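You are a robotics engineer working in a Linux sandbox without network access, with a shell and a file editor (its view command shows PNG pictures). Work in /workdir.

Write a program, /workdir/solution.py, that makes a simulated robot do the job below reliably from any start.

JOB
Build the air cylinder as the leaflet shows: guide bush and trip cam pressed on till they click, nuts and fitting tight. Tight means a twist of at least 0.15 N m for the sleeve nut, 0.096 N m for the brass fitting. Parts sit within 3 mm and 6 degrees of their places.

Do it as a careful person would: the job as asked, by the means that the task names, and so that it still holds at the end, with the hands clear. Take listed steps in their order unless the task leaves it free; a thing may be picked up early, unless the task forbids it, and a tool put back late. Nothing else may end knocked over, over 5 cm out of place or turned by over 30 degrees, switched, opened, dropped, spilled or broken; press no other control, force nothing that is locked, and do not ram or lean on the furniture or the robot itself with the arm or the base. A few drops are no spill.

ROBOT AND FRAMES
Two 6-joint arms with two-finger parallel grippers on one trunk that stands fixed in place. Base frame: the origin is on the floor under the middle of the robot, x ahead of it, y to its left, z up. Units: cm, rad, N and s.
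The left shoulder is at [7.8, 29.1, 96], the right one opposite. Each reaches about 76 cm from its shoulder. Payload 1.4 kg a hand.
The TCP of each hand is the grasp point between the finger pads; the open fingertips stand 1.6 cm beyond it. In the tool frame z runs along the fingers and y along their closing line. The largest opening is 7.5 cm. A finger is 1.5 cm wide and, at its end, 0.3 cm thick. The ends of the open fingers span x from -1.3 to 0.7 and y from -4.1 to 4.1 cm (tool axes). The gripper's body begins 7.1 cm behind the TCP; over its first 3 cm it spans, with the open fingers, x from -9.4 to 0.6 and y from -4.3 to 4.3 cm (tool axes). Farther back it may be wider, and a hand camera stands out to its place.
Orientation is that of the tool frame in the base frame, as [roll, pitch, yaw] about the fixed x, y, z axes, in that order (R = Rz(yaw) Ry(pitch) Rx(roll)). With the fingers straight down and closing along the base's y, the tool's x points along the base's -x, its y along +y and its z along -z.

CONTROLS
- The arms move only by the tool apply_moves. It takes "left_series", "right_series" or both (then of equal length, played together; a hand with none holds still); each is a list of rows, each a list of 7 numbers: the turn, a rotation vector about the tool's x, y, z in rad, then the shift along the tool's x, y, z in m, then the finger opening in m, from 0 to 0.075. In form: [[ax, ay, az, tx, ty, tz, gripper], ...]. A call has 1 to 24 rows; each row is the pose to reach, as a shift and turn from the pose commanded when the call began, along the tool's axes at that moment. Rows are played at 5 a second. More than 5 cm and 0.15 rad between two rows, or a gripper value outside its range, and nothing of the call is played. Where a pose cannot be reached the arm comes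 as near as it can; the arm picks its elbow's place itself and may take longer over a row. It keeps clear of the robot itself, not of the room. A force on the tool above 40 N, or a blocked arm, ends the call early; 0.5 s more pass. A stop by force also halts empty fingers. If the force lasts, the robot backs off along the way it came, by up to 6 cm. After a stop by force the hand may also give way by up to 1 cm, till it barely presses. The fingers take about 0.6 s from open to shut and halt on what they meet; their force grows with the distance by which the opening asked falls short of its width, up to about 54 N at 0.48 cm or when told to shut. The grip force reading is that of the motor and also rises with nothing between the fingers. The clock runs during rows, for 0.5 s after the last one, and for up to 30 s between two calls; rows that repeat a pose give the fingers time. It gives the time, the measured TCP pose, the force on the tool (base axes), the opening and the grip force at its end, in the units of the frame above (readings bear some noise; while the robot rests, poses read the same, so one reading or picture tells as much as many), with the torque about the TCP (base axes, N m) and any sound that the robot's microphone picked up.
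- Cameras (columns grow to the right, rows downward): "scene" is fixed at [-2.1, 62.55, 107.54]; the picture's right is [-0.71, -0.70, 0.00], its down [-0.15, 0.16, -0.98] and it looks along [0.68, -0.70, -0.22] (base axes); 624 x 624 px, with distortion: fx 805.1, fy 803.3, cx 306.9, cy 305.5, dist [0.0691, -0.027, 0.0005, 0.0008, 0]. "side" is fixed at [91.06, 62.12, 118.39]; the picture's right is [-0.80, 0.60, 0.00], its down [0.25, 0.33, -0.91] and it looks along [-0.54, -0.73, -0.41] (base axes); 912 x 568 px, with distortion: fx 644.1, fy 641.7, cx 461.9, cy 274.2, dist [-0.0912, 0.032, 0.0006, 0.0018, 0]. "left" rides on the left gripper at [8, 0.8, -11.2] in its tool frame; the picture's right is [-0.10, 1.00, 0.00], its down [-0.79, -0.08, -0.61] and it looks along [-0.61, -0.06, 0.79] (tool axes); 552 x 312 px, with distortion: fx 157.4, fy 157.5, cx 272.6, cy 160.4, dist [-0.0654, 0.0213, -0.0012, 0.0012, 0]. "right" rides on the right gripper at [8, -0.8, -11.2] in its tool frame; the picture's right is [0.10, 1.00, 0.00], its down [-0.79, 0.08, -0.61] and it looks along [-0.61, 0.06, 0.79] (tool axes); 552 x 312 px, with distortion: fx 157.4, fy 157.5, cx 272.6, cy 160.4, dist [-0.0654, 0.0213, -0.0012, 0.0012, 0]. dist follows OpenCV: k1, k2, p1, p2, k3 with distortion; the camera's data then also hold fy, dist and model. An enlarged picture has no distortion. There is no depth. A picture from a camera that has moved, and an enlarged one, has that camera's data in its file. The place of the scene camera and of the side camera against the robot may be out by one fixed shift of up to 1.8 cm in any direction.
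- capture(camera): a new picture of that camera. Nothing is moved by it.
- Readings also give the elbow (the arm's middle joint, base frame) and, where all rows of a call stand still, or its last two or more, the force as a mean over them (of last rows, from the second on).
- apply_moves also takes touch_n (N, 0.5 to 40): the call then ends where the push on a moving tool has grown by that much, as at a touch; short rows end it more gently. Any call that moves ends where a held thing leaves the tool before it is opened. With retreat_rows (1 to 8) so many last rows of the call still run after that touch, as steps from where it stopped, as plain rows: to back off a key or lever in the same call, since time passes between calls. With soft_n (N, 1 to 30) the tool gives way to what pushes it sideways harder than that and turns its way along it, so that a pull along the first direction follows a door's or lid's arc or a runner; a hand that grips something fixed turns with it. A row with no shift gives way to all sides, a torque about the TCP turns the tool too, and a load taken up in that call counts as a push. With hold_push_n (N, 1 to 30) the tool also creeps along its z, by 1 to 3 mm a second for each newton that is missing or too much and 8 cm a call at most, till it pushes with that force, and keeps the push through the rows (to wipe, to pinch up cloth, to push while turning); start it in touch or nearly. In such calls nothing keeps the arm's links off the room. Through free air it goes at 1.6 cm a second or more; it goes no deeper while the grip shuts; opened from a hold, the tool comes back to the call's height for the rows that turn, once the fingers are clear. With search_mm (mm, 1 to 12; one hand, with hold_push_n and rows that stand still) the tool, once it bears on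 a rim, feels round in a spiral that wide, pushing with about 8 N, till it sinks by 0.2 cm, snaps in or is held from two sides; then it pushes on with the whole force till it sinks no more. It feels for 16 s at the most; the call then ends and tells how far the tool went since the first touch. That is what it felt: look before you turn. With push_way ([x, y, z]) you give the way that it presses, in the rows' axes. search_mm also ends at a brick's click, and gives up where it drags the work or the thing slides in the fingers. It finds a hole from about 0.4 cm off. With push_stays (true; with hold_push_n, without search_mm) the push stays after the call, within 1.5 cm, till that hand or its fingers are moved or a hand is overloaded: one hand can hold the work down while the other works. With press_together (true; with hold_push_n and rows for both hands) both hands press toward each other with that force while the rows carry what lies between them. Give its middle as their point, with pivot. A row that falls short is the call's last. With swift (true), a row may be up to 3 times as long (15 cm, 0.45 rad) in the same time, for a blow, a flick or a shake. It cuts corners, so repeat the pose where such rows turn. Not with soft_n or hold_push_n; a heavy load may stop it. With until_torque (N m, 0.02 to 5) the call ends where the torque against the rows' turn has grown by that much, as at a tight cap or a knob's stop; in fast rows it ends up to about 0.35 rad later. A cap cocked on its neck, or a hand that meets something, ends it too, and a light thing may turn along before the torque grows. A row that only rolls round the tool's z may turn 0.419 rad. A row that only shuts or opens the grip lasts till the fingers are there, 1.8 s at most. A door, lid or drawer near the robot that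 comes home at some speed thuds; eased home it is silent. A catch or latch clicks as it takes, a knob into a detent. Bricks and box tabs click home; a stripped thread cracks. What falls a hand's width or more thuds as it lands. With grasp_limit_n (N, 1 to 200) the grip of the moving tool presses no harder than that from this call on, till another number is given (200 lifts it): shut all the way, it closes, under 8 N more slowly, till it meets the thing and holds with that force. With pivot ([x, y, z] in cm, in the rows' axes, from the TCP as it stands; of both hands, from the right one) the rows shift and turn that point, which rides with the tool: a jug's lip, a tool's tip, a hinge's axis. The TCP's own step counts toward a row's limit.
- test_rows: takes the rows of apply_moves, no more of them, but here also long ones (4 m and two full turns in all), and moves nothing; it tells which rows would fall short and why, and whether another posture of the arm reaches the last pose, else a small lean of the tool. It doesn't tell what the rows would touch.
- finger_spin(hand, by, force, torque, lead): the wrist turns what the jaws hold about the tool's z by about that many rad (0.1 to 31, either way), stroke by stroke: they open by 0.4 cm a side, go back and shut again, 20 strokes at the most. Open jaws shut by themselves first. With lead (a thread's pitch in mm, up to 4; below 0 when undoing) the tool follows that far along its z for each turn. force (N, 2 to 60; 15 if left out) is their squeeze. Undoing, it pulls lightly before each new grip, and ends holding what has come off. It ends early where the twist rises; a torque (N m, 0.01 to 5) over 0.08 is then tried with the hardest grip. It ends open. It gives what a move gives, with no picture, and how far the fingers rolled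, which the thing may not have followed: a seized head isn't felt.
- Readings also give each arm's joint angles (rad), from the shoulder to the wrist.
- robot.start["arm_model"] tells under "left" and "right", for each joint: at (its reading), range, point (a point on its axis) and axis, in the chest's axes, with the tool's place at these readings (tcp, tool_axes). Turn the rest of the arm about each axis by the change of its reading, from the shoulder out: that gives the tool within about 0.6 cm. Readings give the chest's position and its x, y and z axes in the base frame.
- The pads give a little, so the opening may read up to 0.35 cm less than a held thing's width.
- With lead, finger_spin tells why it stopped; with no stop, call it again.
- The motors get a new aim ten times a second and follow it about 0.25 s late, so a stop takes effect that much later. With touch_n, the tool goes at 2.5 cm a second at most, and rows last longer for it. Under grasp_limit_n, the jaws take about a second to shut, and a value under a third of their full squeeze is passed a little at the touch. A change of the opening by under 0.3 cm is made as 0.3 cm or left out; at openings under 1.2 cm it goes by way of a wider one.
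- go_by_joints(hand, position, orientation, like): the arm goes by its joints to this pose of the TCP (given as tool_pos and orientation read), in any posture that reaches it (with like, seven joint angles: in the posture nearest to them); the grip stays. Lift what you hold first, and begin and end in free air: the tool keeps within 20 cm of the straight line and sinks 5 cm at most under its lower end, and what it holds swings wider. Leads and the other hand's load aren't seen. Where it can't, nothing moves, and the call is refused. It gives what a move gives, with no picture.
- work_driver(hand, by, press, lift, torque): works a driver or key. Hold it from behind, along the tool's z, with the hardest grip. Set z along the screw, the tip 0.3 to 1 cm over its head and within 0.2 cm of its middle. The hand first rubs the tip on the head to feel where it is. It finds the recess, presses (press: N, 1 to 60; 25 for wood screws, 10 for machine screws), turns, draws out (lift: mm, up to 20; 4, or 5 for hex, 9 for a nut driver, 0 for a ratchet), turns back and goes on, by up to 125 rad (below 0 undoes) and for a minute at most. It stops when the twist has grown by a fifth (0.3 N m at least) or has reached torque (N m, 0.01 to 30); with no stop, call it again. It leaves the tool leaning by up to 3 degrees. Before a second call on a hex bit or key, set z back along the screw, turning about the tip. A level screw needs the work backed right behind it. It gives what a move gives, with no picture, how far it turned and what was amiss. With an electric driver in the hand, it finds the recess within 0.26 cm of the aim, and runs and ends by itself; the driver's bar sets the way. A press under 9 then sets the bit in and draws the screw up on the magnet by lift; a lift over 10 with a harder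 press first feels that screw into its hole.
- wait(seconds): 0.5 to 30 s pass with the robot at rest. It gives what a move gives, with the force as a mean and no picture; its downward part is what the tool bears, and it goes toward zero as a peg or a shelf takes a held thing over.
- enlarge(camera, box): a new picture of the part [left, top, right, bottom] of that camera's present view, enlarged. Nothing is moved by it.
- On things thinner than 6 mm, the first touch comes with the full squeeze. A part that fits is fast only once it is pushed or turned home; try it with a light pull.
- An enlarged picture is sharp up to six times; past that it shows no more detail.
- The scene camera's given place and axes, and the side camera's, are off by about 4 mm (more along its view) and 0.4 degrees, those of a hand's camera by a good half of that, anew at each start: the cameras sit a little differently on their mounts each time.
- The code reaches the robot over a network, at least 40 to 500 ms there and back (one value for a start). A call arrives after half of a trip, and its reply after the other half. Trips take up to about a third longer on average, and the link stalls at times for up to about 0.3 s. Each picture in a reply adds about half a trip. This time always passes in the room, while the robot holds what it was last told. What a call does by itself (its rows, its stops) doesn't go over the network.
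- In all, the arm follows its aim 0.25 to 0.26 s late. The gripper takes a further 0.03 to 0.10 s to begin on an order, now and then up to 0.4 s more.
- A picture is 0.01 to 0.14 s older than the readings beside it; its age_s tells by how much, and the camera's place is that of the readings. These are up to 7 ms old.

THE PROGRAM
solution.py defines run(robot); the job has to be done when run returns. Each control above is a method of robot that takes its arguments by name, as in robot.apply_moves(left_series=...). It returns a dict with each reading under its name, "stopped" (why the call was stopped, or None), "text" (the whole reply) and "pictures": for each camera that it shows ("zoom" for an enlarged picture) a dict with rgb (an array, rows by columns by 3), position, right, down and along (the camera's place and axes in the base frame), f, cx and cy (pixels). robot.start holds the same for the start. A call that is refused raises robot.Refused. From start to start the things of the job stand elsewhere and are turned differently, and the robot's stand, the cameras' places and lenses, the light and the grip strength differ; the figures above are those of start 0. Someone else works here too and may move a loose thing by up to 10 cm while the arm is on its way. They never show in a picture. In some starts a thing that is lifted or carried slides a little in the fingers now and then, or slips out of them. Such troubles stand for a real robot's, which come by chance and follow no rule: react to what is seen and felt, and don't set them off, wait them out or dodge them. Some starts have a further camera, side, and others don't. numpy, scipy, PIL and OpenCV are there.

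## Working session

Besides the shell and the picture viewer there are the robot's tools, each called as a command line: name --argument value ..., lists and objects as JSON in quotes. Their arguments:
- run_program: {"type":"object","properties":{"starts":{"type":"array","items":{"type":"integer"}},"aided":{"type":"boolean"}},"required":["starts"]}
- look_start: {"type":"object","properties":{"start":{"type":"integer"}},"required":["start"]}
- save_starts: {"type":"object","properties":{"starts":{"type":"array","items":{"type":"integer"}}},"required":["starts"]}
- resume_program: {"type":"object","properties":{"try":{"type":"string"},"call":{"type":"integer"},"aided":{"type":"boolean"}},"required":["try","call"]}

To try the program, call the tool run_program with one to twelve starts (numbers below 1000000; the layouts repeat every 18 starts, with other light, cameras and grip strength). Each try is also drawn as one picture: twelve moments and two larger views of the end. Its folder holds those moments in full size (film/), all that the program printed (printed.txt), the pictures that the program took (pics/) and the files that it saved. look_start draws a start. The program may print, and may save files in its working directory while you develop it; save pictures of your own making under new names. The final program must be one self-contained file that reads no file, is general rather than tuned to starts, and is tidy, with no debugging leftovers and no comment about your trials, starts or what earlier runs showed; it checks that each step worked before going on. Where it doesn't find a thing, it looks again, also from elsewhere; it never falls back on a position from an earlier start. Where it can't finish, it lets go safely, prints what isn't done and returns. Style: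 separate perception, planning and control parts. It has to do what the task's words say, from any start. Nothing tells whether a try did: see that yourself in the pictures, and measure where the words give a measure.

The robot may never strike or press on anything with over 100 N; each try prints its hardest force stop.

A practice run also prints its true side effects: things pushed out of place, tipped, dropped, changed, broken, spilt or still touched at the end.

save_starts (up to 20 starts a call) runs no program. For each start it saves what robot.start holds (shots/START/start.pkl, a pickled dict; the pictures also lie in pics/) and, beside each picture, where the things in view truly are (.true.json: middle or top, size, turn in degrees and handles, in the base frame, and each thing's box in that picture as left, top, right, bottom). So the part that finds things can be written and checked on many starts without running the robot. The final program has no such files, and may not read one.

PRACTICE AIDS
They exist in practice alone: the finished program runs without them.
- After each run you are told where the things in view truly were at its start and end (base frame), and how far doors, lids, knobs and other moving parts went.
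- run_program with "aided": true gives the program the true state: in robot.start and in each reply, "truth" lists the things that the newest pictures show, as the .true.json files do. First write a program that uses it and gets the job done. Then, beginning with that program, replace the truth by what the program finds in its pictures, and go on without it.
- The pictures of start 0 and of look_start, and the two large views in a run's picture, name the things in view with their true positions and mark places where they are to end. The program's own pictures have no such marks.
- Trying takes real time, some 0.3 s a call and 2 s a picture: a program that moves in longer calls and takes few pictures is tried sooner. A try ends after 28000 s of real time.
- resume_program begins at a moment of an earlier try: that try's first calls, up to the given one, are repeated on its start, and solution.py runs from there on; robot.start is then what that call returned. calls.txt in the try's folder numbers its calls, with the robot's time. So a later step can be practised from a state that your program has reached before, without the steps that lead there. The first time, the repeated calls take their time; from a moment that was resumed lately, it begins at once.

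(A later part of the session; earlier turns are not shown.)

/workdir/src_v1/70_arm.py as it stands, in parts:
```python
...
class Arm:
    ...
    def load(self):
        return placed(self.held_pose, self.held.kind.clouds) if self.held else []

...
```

```bash
cd /workdir; grep -v "find \| hand \|travel\|settle\|joints allow" runs/017_start46/log.txt | sed 's/  */ /g' | cut -c1-210 | tail -42; echo; grep -v "find \| hand \|travel\|settle\|joints allow" runs/018_start44/log.txt | sed 's/  */ /g' | cut -c1-190 | head -40
```

```text
1147 634 #377 turn 11 1 True miss [ 0.103 0.182 -1.141 0.008 -0.013 0. ] F [0.0, -6.6, -2.2] T [0.03, 0.14, 0.03] w 2.14 true [-2.2 2.2 15.3] yaw -92.0 tilt 0 
1170 643 #381 turn 12 1 True miss [ 0.067 0.114 -1.116 0.003 -0.001 0.001] F [-0.8, -6.1, -0.1] T [0.01, 0.03, 0.04] w 2.14 true [-2.2 2.2 15.3] yaw 154.0 tilt 0 
1191 651 #385 turn 13 1 True miss [ 0.091 0.244 -1.231 0.01 -0.008 0.001] F [-2.5, -4.9, -1.2] T [0.04, 0.05, 0.05] w 2.14 true [-2.2 2.2 15.2] yaw 42.0 tilt 0 
1212 660 #389 turn 14 1 True miss [ 0.099 0.183 -1.195 0.007 -0.006 -0.004] F [-2.5, -6.0, 0.3] T [0.02, -0.01, 0.07] w 2.14 true [-2.2 2.3 15.2] yaw -71.0 tilt 0 
1232 669 #393 turn 15 1 True miss [ 0.075 0.218 -1.168 0.004 -0.008 0.002] F [-0.1, -5.6, -0.3] T [0.03, 0.14, -0.02] w 2.14 true [-2.2 2.3 15.2] yaw 177.0 tilt 0 
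1247 677 #397 turn 16 1 True miss [ 0.072 0.181 -1.182 0.007 -0.005 -0.001] F [-0.1, -5.6, -1.5] T [0.09, 0.11, 0.01] w 2.14 true [-2.2 2.3 15.2] yaw 63.0 tilt 0 
1266 686 #401 turn 17 1 True miss [ 0.081 0.19 -1.201 0.007 0.001 -0.001] F [-3.2, -3.3, 0.2] T [-0.01, -0.01, 0.01] w 2.13 true [-2.2 2.3 15.1] yaw -47.0 tilt 0 
1281 695 #405 turn 18 1 True miss [ 0.064 0.159 -1.22 0.006 -0.004 -0. ] F [-2.2, -4.3, -1.5] T [-0.02, 0.06, 0.02] w 2.14 true [-2.2 2.3 15.1] yaw -161.0 tilt 0 
1300 703 #409 turn 19 1 True miss [ 0.047 0.176 -1.216 0.004 -0.004 0.002] F [-1.9, -4.3, -0.8] T [0.0, 0.04, 0.0] w 2.13 true [-2.2 2.3 15.1] yaw 91.0 tilt 0 
1313 710 #413 reply: stopped in row 4 (left hand): the torque grew by the amount asked; the commanded pose is now the measured one {}
1313 710 #413 turn 20 1 False miss [-1.22 -0.925 -1.189 -0.002 0.008 1.699] F [-1.9, 2.1, -0.4] T [-0.07, -0.01, -0.12] w 2.13 true [-2.2 2.3 15.1] yaw 71.0 tilt 0 
1332 719 #417 turn 21 2 True miss [ 0.012 0.1 0.064 0.002 -0.001 0.011] F [-1.6, -2.0, 0.0] T [-0.01, 0.05, 0.1] w 2.11 true [-2.2 2.3 15.1] yaw 67.0 tilt 0 
1353 729 #421 turn 22 2 True miss [ 0.014 0.047 0.096 -0. -0. 0.012] F [-2.1, -2.5, -0.9] T [-0.01, 0.09, -0.05] w 2.11 true [-2.2 2.3 15.1] yaw 62.0 tilt 0 
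1377 740 #425 turn 23 2 True miss [ 0.019 0.1 0.088 -0.001 0.001 0.006] F [-2.9, -1.9, -1.1] T [0.01, -0.01, 0.06] w 2.11 true [-2.2 2.3 15.1] yaw 57.0 tilt 0 
1403 751 #429 turn 24 2 True miss [-0.017 -0.041 0.103 0.003 0.001 0.01 ] F [-3.4, 1.0, 0.9] T [0.02, -0.09, 0.03] w 2.11 true [-2.2 2.3 15.1] yaw 54.0 tilt 0 
1427 761 #433 turn 25 2 True miss [ 0.003 -0.044 0.071 -0.005 0.001 0.005] F [-2.4, -2.1, 0.2] T [-0.03, 0.04, 0.06] w 2.11 true [-2.2 2.3 15.1] yaw 50.0 tilt 0 
1458 772 #437 turn 26 2 True miss [-0.006 0.069 0.054 -0.001 -0.006 0.01 ] F [-1.2, -3.0, -0.3] T [-0.02, 0.06, 0.07] w 2.11 true [-2.2 2.3 15.1] yaw 45.0 tilt 0 
1488 783 #441 turn 27 2 True miss [ 0.012 0.041 0.012 0.002 -0.001 0.009] F [-2.7, -1.9, -1.0] T [-0.05, 0.01, 0.03] w 2.13 true [-2.2 2.3 15.1] yaw 40.0 tilt 0 
1524 795 #445 turn 28 2 True miss [0.011 0.09 0.042 0.001 0.001 0.009] F [-3.0, -1.3, -0.3] T [-0.02, 0.0, 0.05] w 2.13 true [-2.2 2.3 15. ] yaw 35.0 tilt 0 
1548 804 #449 turn 29 2 True miss [-0.026 0.018 0.093 -0.001 -0.004 0.009] F [-3.0, 0.3, 0.2] T [0.02, -0.08, 0.07] w 2.16 true [-2.2 2.3 15. ] yaw 32.0 tilt 0 
1563 811 #453 reply: stopped in row 4 (left hand): the torque grew by the amount asked; the commanded pose is now the measured one {}
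1563 811 #453 turn 30 2 False miss [-1.354 -0.873 0.089 -0.012 0.001 1.69 ] F [-0.8, 2.0, 0.5] T [-0.06, -0.07, -0.06] w 2.11 true [-2.2 2.3 15. ] yaw 28.0 tilt 0 
1588 819 #457 turn 31 3 True miss [-0.029 0.002 0.071 0.004 -0.002 0.008] F [-1.5, -2.1, -1.2] T [-0.03, 0.04, 0.04] w 2.13 true [-2.2 2.3 15. ] yaw 23.0 tilt 0 
1623 830 #461 turn 32 3 True miss [-0.015 -0.045 0.043 -0.006 0. 0.006] F [-2.5, 0.3, 0.0] T [0.0, 0.0, 0.09] w 2.11 true [-2.2 2.3 15. ] yaw 20.0 tilt 0 
1658 841 #465 turn 33 3 True miss [-0.004 0.037 0.063 0.004 -0.008 0.003] F [0.1, -2.0, -0.2] T [-0.08, 0.07, 0.01] w 2.11 true [-2.2 2.3 15. ] yaw 17.0 tilt 0 
1684 851 #469 turn 34 3 True miss [ 0.017 0.015 0.074 0.002 -0.006 0.003] F [-1.4, -1.4, 0.1] T [0.02, 0.05, 0.02] w 2.11 true [-2.2 2.3 15. ] yaw 13.0 tilt 0 
1704 862 #473 turn 35 3 True miss [-0.002 0.066 0.066 0.004 -0.011 0.006] F [-1.9, -2.7, -1.4] T [-0.02, 0.05, 0.04] w 2.11 true [-2.2 2.3 15. ] yaw 11.0 tilt 0 
1724 873 #477 turn 36 3 True miss [-0.02 0.021 0.118 0. -0.004 0.006] F [1.4, 1.0, -0.7] T [0.03, -0.04, -0.05] w 2.1 true [-2.2 2.3 15. ] yaw 8.0 tilt 0 
1750 884 #481 turn 37 3 True miss [ 0.016 0.023 0.071 -0.003 -0.001 -0.001] F [-2.9, -1.7, 0.6] T [0.02, 0.05, 0.11] w 2.11 true [-2.2 2.3 15. ] yaw 5.0 tilt 0 
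1780 894 #485 turn 38 3 True miss [-0.013 -0.063 0.052 0.004 -0.009 0.001] F [-2.5, -2.5, 0.6] T [0.02, 0.01, 0.15] w 2.1 true [-2.2 2.3 15. ] yaw 2.0 tilt 0 
1803 905 #489 turn 39 3 True miss [-0.03 -0.047 0.039 0.003 -0.003 0.006] F [-1.9, -3.1, 0.5] T [-0.03, 0.04, 0.07] w 2.11 true [-2.2 2.3 15. ] yaw 1.0 tilt 0 
1830 915 #493 turn 40 3 True miss [-0.012 -0.006 0.095 0.002 -0.006 0.004] F [-1.5, -2.9, -1.2] T [0.0, 0.1, 0.09] w 2.11 true [-2.2 2.3 15. ] yaw -3.0 tilt 0 
1852 926 #497 turn 41 3 True miss [ 0.014 0.006 0.071 -0.005 -0.003 0.006] F [-1.3, -1.5, 0.2] T [-0.07, 0.03, 0.05] w 2.11 true [-2.2 2.3 15. ] yaw -6.0 tilt 0 
1874 937 #501 turn 42 3 True miss [-0.001 0.041 0.088 0.001 0. 0.006] F [-3.4, -0.5, -0.2] T [0.03, -0.08, 0.04] w 2.13 true [-2.2 2.3 15. ] yaw -7.0 tilt 0 
1895 947 #505 turn 43 3 True miss [-0.018 -0.019 0.041 0.002 -0.005 0.008] F [-2.7, -2.8, -0.3] T [-0.01, 0.02, 0.09] w 2.11 true [-2.2 2.3 15. ] yaw -9.0 tilt 0 
1919 958 #509 turn 44 3 True miss [-0.026 -0.061 0.064 0.002 -0.001 0.01 ] F [-1.4, -0.9, -0.9] T [-0.03, 0.05, 0.02] w 2.14 true [-2.2 2.3 15. ] yaw -10.0 tilt 0 
1947 969 #513 turn 45 3 True miss [ 0.024 0.047 0.063 0.006 -0. 0.004] F [-2.3, -1.1, -0.9] T [0.01, 0.03, 0.03] w 2.11 true [-2.2 2.3 15. ] yaw -12.0 tilt 0 
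1975 980 #517 turn 46 3 True miss [-0.028 -0.04 -0.031 -0.002 -0.003 0.005] F [1.1, -0.4, 0.0] T [0.09, -0.03, -0.02] w 2.16 true [-2.2 2.3 15. ] yaw -13.0 tilt 0 
2000 991 #521 turn 47 3 True miss [-0. -0.02 0.038 -0.001 0.003 0.004] F [-1.8, -1.6, -1.2] T [0.02, 0.0, 0.12] w 2.13 true [-2.2 2.3 15. ] yaw -15.0 tilt 0 
2028 1001 #525 turn 48 3 True miss [-0.035 -0.085 0.011 0.001 0.001 -0.001] F [-3.4, -2.2, -0.3] T [0.03, 0.02, 0.04] w 2.16 true [-2.2 2.3 15. ] yaw -16.0 tilt 0 
2053 1012 #529 turn 49 3 True miss [ 0.002 -0.052 0.069 -0.002 0. 0.005] F [-3.7, -1.4, 1.0] T [0.03, -0.05, 0.09] w 2.14 true [-2.2 2.3 15. ] yaw -17.0 tilt 0 
2067 1019 #537 lying sleeve nut merit 0.83 n 749 [-0.021 0.061 -0.55 0.006 -0.003 -0. ] | at [-2.22 2.26 15.01] tilt 0.4 | true [-2.2 2.3 15. ] tilt 0

 352 264 #57 start [-0.267 -6.387 5.114] [-0.169 -6.513 4.15 ] true [ 0. -6.3 4.2] yaw -111.0 tilt 0
 356 267 #60 shut 25 None read turn -0.008 F [-2.3, -0.1, 0.3] T [0.0, 0.0, 0.0] w 1.67 20.9 true [ 0. -6.3 4.2] yaw -111.0 tilt 0
 357 268 #61 step 0.12 read turn 0.100 F [2.7, -0.6, 1.6] T [-0.09, 0.04, 0.11] w 1.68 21.9 true [ 0. -6.3 4.2] yaw -117.0 tilt 0
 359 269 #62 step 0.24 read turn 0.218 F [2.5, -0.9, 2.1] T [-0.08, 0.04, 0.13] w 1.68 21.4 true [ 0. -6.3 4.2] yaw -121.0 tilt 0
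 361 270 #63 step 0.36 read turn 0.339 F [3.4, -1.6, 1.7] T [-0.11, 0.03, 0.16] w 1.67 21.0 true [ 0. -6.3 4.2] yaw -124.0 tilt 0
 363 271 #64 step 0.48 read turn 0.456 F [2.2, -1.4, 1.2] T [-0.08, 0.08, 0.13] w 1.67 21.6 true [ 0. -6.3 4.2] yaw -129.0 tilt 0
 365 272 #65 step 0.60 read turn 0.573 F [1.6, 1.0, 1.2] T [-0.07, 0.04, 0.09] w 1.68 21.9 true [ 0. -6.3 4.2] yaw -130.0 tilt 0
 367 273 #66 step 0.72 read turn 0.698 F [-1.3, 0.3, 1.0] T [-0.04, -0.04, 0.04] w 1.68 21.4 true [ 0. -6.3 4.2] yaw -130.0 tilt 0
 368 274 #67 step 0.84 read turn 0.811 F [1.9, -0.8, 1.5] T [-0.05, -0.05, 0.16] w 1.69 22.0 true [ 0. -6.3 4.2] yaw -130.0 tilt 0
 372 278 #70 shut 200 0.12 read turn -0.006 F [-1.4, 0.0, 0.5] T [-0.04, 0.02, 0.03] w 1.64 57.4 true [ 0. -6.3 4.2] yaw -130.0 tilt 0
 374 280 #71 reply: stopped in row 2 (right hand): the torque grew by the amount asked; the commanded pose is now the measured one {}
 374 280 #71 limit read turn 0.009 F [-3.7, -0.4, -0.4] T [0.04, -0.21, -0.1] w 1.64 56.7 true [ 0. -6.3 4.2] yaw -129.0 tilt 0
 376 282 #74 shut 200 0.16 read turn -0.001 F [3.9, -1.4, 1.1] T [0.03, -0.02, 0.01] w 1.66 57.3 true [ 0. -6.3 4.2] yaw -129.0 tilt 0
 378 283 #75 reply: stopped in row 3 (right hand): the torque grew by the amount asked; the commanded pose is now the measured one {}
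 378 283 #75 limit read turn 0.026 F [-4.9, 0.1, 0.3] T [0.02, -0.23, -0.16] w 1.66 56.9 true [ 0. -6.3 4.2] yaw -129.0 tilt 0
 381 286 #78 shut 200 0.2 read turn -0.001 F [-2.1, 0.1, -0.6] T [0.13, -0.05, -0.02] w 1.64 57.2 true [ 0. -6.3 4.2] yaw -129.0 tilt 0
 383 288 #79 reply: stopped in row 3 (right hand): the torque grew by the amount asked; the commanded pose is now the measured one {}
 383 288 #79 limit read turn 0.028 F [-4.8, 0.2, -1.3] T [-0.02, -0.11, -0.12] w 1.64 56.4 true [ 0. -6.3 4.2] yaw -129.0 tilt 0
 386 290 #82 shut 200 0.25 read turn 0.001 F [-0.2, -0.1, 2.2] T [0.02, -0.04, 0.02] w 1.64 57.0 true [ 0. -6.3 4.2] yaw -129.0 tilt 0
 389 291 #83 reply: stopped in row 3 (right hand): the torque grew by the amount asked; the commanded pose is now the measured one {}
 389 291 #83 limit read turn 0.040 F [-4.5, -0.3, -1.8] T [0.07, -0.13, -0.09] w 1.64 56.9 true [ 0. -6.3 4.2] yaw -129.0 tilt 0
 392 294 #86 shut 200 None read turn -0.001 F [0.2, -0.5, 1.0] T [-0.03, 0.03, 0.0] w 1.64 56.9 true [ 0. -6.3 4.2] yaw -129.0 tilt 0
 394 295 #87 step 0.12 read turn 0.083 F [-2.0, -0.9, 1.6] T [-0.17, -0.06, 0.39] w 1.66 57.4 true [ 0. -6.3 4.2] yaw -130.0 tilt 0
 395 296 #88 step 0.24 read turn 0.196 F [1.9, -0.6, 2.3] T [-0.2, 0.03, 0.36] w 1.66 56.8 true [ 0. -6.3 4.2] yaw -130.0 tilt 0
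 397 297 #89 step 0.36 read turn 0.324 F [2.5, -0.9, 3.1] T [-0.09, -0.06, 0.24] w 1.64 57.7 true [ 0. -6.3 4.2] yaw -130.0 tilt 0
 399 298 #90 step 0.48 read turn 0.449 F [4.0, -1.7, 3.6] T [-0.2, 0.13, 0.37] w 1.64 57.0 true [ 0. -6.3 4.2] yaw -130.0 tilt 0
 400 299 #91 step 0.60 read turn 0.561 F [2.8, -0.9, 3.6] T [-0.22, 0.15, 0.4] w 1.66 57.1 true [ 0. -6.3 4.2] yaw -130.0 tilt 0
 402 300 #92 step 0.72 read turn 0.684 F [2.6, -2.3, 4.1] T [-0.27, 0.22, 0.3] w 1.66 57.1 true [ 0. -6.3 4.2] yaw -130.0 tilt 0
 404 301 #93 step 0.84 read turn 0.809 F [0.5, -0.6, 3.0] T [-0.13, 0.02, 0.31] w 1.64 57.5 true [ 0. -6.3 4.2] yaw -130.0 tilt 0
 408 305 #96 shut 200 None read turn -0.000 F [0.7, -0.9, 2.1] T [0.0, -0.02, 0.04] w 1.64 56.5 true [ 0. -6.3 4.2] yaw -130.0 tilt 0
 409 306 #97 step 0.12 read turn 0.081 F [4.1, 0.1, 2.2] T [-0.23, 0.12, 0.41] w 1.64 57.0 true [ 0. -6.3 4.2] yaw -130.0 tilt 0
 411 307 #98 step 0.24 read turn 0.191 F [1.5, 0.3, 2.4] T [-0.16, -0.08, 0.35] w 1.66 56.6 true [ 0. -6.3 4.2] yaw -130.0 tilt 0
 413 308 #99 step 0.36 read turn 0.326 F [2.8, 0.4, 2.2] T [-0.23, 0.08, 0.26] w 1.64 56.9 true [ 0. -6.3 4.2] yaw -130.0 tilt 0
 415 310 #100 step 0.48 read turn 0.446 F [2.3, -1.1, 2.4] T [-0.17, 0.16, 0.41] w 1.64 56.6 true [ 0. -6.3 4.2] yaw -130.0 tilt 0
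 416 310 #101 step 0.60 read turn 0.555 F [1.2, -0.1, 1.8] T [-0.17, 0.07, 0.39] w 1.66 56.9 true [ 0. -6.3 4.2] yaw -130.0 tilt 0
 418 312 #102 step 0.72 read turn 0.681 F [1.9, -0.1, 1.3] T [-0.14, 0.01, 0.29] w 1.66 57.0 true [ 0. -6.3 4.2] yaw -130.0 tilt 0
 420 312 #103 step 0.84 read turn 0.806 F [-0.8, -0.5, 1.0] T [-0.13, -0.04, 0.21] w 1.64 56.4 true [ 0. -6.3 4.2] yaw -130.0 tilt 0
 423 317 #106 shut 200 None read turn -0.004 F [-3.0, -0.4, -0.1] T [0.05, -0.25, -0.1] w 1.64 57.0 true [ 0. -6.3 4.2] yaw -130.0 tilt 0
 425 318 #107 step 0.12 read turn 0.081 F [2.7, 0.6, 1.8] T [-0.22, 0.1, 0.42] w 1.64 57.0 true [ 0. -6.3 4.2] yaw -130.0 tilt 0
 426 319 #108 step 0.24 read turn 0.198 F [3.0, 0.0, 3.8] T [-0.25, 0.02, 0.42] w 1.66 57.4 true [ 0. -6.3 4.2] yaw -130.0 tilt 0
```

```bash
cd /workdir; grep -B3 -A2 "left the tool" runs/01*/log.txt | grep -v "joints allow" | sed 's/  */ /g' | cut -c1-260; grep -h "left the tool" runs/01*/trace.txt | cut -c1-400; python3 - <<'EOF'
import pickle
st=pickle.load(open('/workdir/shots/3/start.pkl','rb'))
print([k for k in st]); print(st['text'][:1500]); print({k:(v if k!='rgb' else v.shape) for k,v in st['pictures']['left'].items()})
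EOF
head -c 1500 runs/017_start44/trace.txt; ls runs/017_start44; tail -5 runs/017_start44/calls.txt | cut -c1-300
```

```text
runs/017_start46/log.txt- 951 540 #334 reply: None {'left hand out of reach, approached as far as the arm can': "row 1 (row 1: the arm can't take that pose from this posture; short by 0.0 cm and 0.052 rad)"}
runs/017_start46/log.txt- 971 548 #337 turn 1 0 True miss [ 0.103 -0.12 -1.544 -0.056 -0.031 -0.028] F [-0.2, -2.3, 5.1] T [0.11, 0.07, 0.06] w 2.11 true [-2.2 2.2 15.6] yaw -74.0 tilt 0 
runs/017_start46/log.txt- 976 549 #338 reply: None {'left hand out of reach, approached as far as the arm can': "row 1 (row 1: the arm can't take that pose from this posture; short by 0.0 cm and 0.07 rad)"}
runs/017_start46/log.txt: 997 557 #341 reply: stopped in row 15 (left hand): the held thing left the tool; the commanded pose is now the measured one {}
runs/017_start46/log.txt- 997 557 #341 turn 2 0 False miss [-0.025 0.305 -2.291 -0.041 -0.047 0.122] F [1.6, -0.9, 0.1] T [-0.05, 0.11, -0.03] w 1.53 true [-2.2 2.2 15.6] yaw -160.0 tilt 0 
runs/017_start46/log.txt-1019 565 #345 turn 3 1 True miss [-0.016 -0.267 -0.395 -0.038 -0.012 -0.014] F [0.9, -3.2, 3.1] T [0.0, 0.16, 0.01] w 2.14 true [-2.2 2.2 15.6] yaw 87.0 tilt 0 
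--
runs/017_start53/log.txt- 906 499 #302 turn 1 0 True miss [-0.023 -0.193 -1.327 -0.02 -0.017 -0.016] F [-2.3, -1.2, 4.0] T [-0.02, 0.06, 0.02] w 2.15 true [-2.2 2.2 15.6] yaw -118.0 tilt 0 
runs/017_start53/log.txt- 927 508 #306 turn 2 0 True miss [-0.026 -0.181 -1.707 -0.018 -0.009 0.001] F [0.0, -2.8, 4.7] T [0.01, 0.03, -0.01] w 2.11 true [-2.2 2.2 15.6] yaw 133.0 tilt 0 
runs/017_start53/log.txt- 952 517 #310 turn 3 0 True miss [ 0.026 0.095 -2.19 -0.001 -0.012 -0.005] F [-0.6, -2.9, 5.1] T [-0.01, 0.02, -0.01] w 2.07 true [-2.2 2.2 15.6] yaw 43.0 tilt 0 
runs/017_start53/log.txt: 976 526 #314 reply: stopped in row 10 (left hand): the held thing left the tool; the commanded pose is now the measured one {}
runs/017_start53/log.txt- 976 526 #314 turn 4 0 False miss [-1.411 0.685 -1.964 0.093 0.028 0.82 ] F [-2.1, 2.2, 0.5] T [-0.08, -0.07, 0.0] w 1.15 true [-2.2 2.2 15.5] yaw 0.0 tilt 0 
runs/017_start53/log.txt- 998 534 #318 turn 5 1 True miss [-0.036 0.009 -0.029 0.005 -0.001 -0.001] F [-3.5, 1.0, 0.6] T [-0.03, 0.0, 0.03] w 2.15 true [-2.2 2.2 15.5] yaw -116.0 tilt 0 
341 556.8 apply_moves left 15 [ 2.059 -0.121  0.357 -0.812  0.922  1.377  0.   ] {'until_torque': 0.08, 'hold_push_n': 3, 'push_way': [0.9856260261148715, 0.023782740005896183, 0.16725943298606002]} pos [42.25, -0.51, 89.17] F [1.6, -0.9, 0.1] T [-0.05, 0.11, -0.03] w 1.53 9.5 stopped in row 15 (left hand): the held thing left the tool; the commanded pose is now the measured one {}
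314 525.8 apply_moves left 15 [ 1.98  -0.083  0.686 -0.387  0.409  1.336  0.   ] {'until_torque': 0.08} pos [41.83, -9.7, 88.63] F [-2.1, 2.2, 0.5] T [-0.08, -0.07, 0.0] w 1.15 8.8 stopped in row 10 (left hand): the held thing left the tool; the commanded pose is now the measured one {}
['stopped', 'text', 'time_s', 'left_tool_pos', 'left_orientation', 'left_wrist_force', 'left_torque', 'left_grip_width', 'left_gripper_force', 'left_joint angles', 'left_elbow', 'right_tool_pos', 'right_orientation', 'right_wrist_force', 'right_torque', 'right_grip_width', 'right_gripper_force', 'right_joint angles', 'right_elbow', 'chest position', 'chest axes', 'pictures', 'arm_model']
time_s: 0.0
left_tool_pos: [31.65, 10.72, 97.53]
left_orientation: [-3.138, 0.0, 3.14]
left_wrist_force: [-0.3, 0.2, 0.2]
left_torque: [-0.02, -0.01, -0.03]
left_grip_width: 7.5
left_gripper_force: 0.1
left_joint angles: [0.571, 0.326, 0.0, 1.464, 1.351, 1.569, 0.569]
left_elbow: [14.81, 24.4, 120.99]
right_tool_pos: [29.11, -16.34, 102.34]
right_orientation: [3.138, 0.0, -3.14]
right_wrist_force: [0.1, -0.3, 0.4]
right_torque: [-0.04, -0.02, 0.02]
right_grip_width: 7.5
right_gripper_force: 0.0
right_joint angles: [0.459, 0.145, 0.0, 1.496, 1.499, 1.567, 0.457]
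right_elbow: [11.2, -27.41, 122.11]
chest position: [-0.0, -0.0, 96.0]
chest axes: [[1.0, 0.0004, 0.0], [-0.0004, 1.0, 0.0], [0.0, 0.0, 1.0]]
{'position': array([ 23.77,  11.53, 108.66]), 'right': array([ 0.0991,  0.995 , -0.0029]), 'down': array([ 0.787 , -0.0767,  0.6122]), 'along': array([ 0.6089, -0.063 , -0.7907]), 'f': 157.4, 'cx': 272.6, 'cy': 160.4, 'fy': 157.5, 'dist': array([-0.0654,  0.0213, -0.0012,  0.0012,  0.    ]), 'model': 'radial', 'age_s': 0.099, 'rgb': (312, 552, 3)}
1 4.4 apply_moves right 13 [  0.129  -1.237   0.174   0.216 -19.783 -29.49    7.5  ] {} pos [29.64, -34.95, 130.94] F [-0.1, -0.4, 1.6] T [0.0, 0.04, 0.04] w 7.5 0.1 None {}
2 6.2 apply_moves left 5 [ 0.03  -0.196  0.261 -4.561 -6.765  2.147  7.5  ] {} pos [36.66, 2.4, 95.33] F [-1.7, 1.4, -1.8] T [-0.02, 0.02, 0.03] w 7.5 0.0 None {}
4 7.3 apply_moves left 1 [0. 0. 0. 0. 0. 0. 5.] {} pos [36.71, 2.42, 95.34] F [-0.5, 0.3, 1.2] T [0.02, 0.05, 0.0] w 5.0 0.0 None {}
6 8.4 apply_moves left 1 [0. 0. 0. 0. 0. 0. 2.] {} pos [36.81, 2.37, 95.38] F [-0.7, 1.6, 0.1] T [0.01, 0.0, -0.03] w 2.0 0.1 None {}
8 11.2 apply_moves left 1 [0.  0.  0.  0.  0.  0.  7.5] {} pos [36.71, 2.39, 95.33] F [-0.7, 0.0, -0.2] T [-0.03, 0.0, 0.0] w 7.5 0.0 None {}
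14 17.4 apply_moves left 10 [ 0.325 -0.154  0.913 -8.916  7.277  0.973  7.5  ] {} pos [47.3, 7.28, 96.13] F [3.5, -1.7, 0.8] T [-0.01, -0.02, 0.06] w 7.5 0.2 None {}
19 21.8 apply_moves left 13 [-0.614 -0.216 -1.145 -5.685 -6.905 -0.32   7.5  ] {} pos [42.49, 0.07, 98.98] F [-1.5, 1.9, -1.4] T [-0.04, 0.0, -0.01] w 7.5 0.0 None {}
24 27.2 apply_moves left 17 [ -0.129  -0.664  -0.052  -9.504  34.273 -33.662   7.5  ] {} pos [29.86, 34.86, 131.14] F [0.8, 0.5, 2.2] T [-0.02, 0.04, -0.02] w 7.5 0.1 None {}
25 30.1 apply_moves right 11 [-0.319  1.022 -0.363 27.251  6.608 13.811  7.5  ] {} pos [35.17, -29.06, 100.65] F [-1.3, 0.6, -1.6] T [0.01, 0.0, -0.02] w 7.5 0.2 None {}
27 31.2 apply_moves right 1 [0. 0. 0. 0. 0. 0. 5.] {} pos [35.19, -29.09, 10calls.txt
film
film.png
fits
log.txt
pics
printed.txt
solution.py
state_0_56.pkl
trace.txt
336 572.7 s apply_moves
337 572.8 s capture
338 572.9 s enlarge
339 573.1 s enlarge
340 573.2 s enlarge
```

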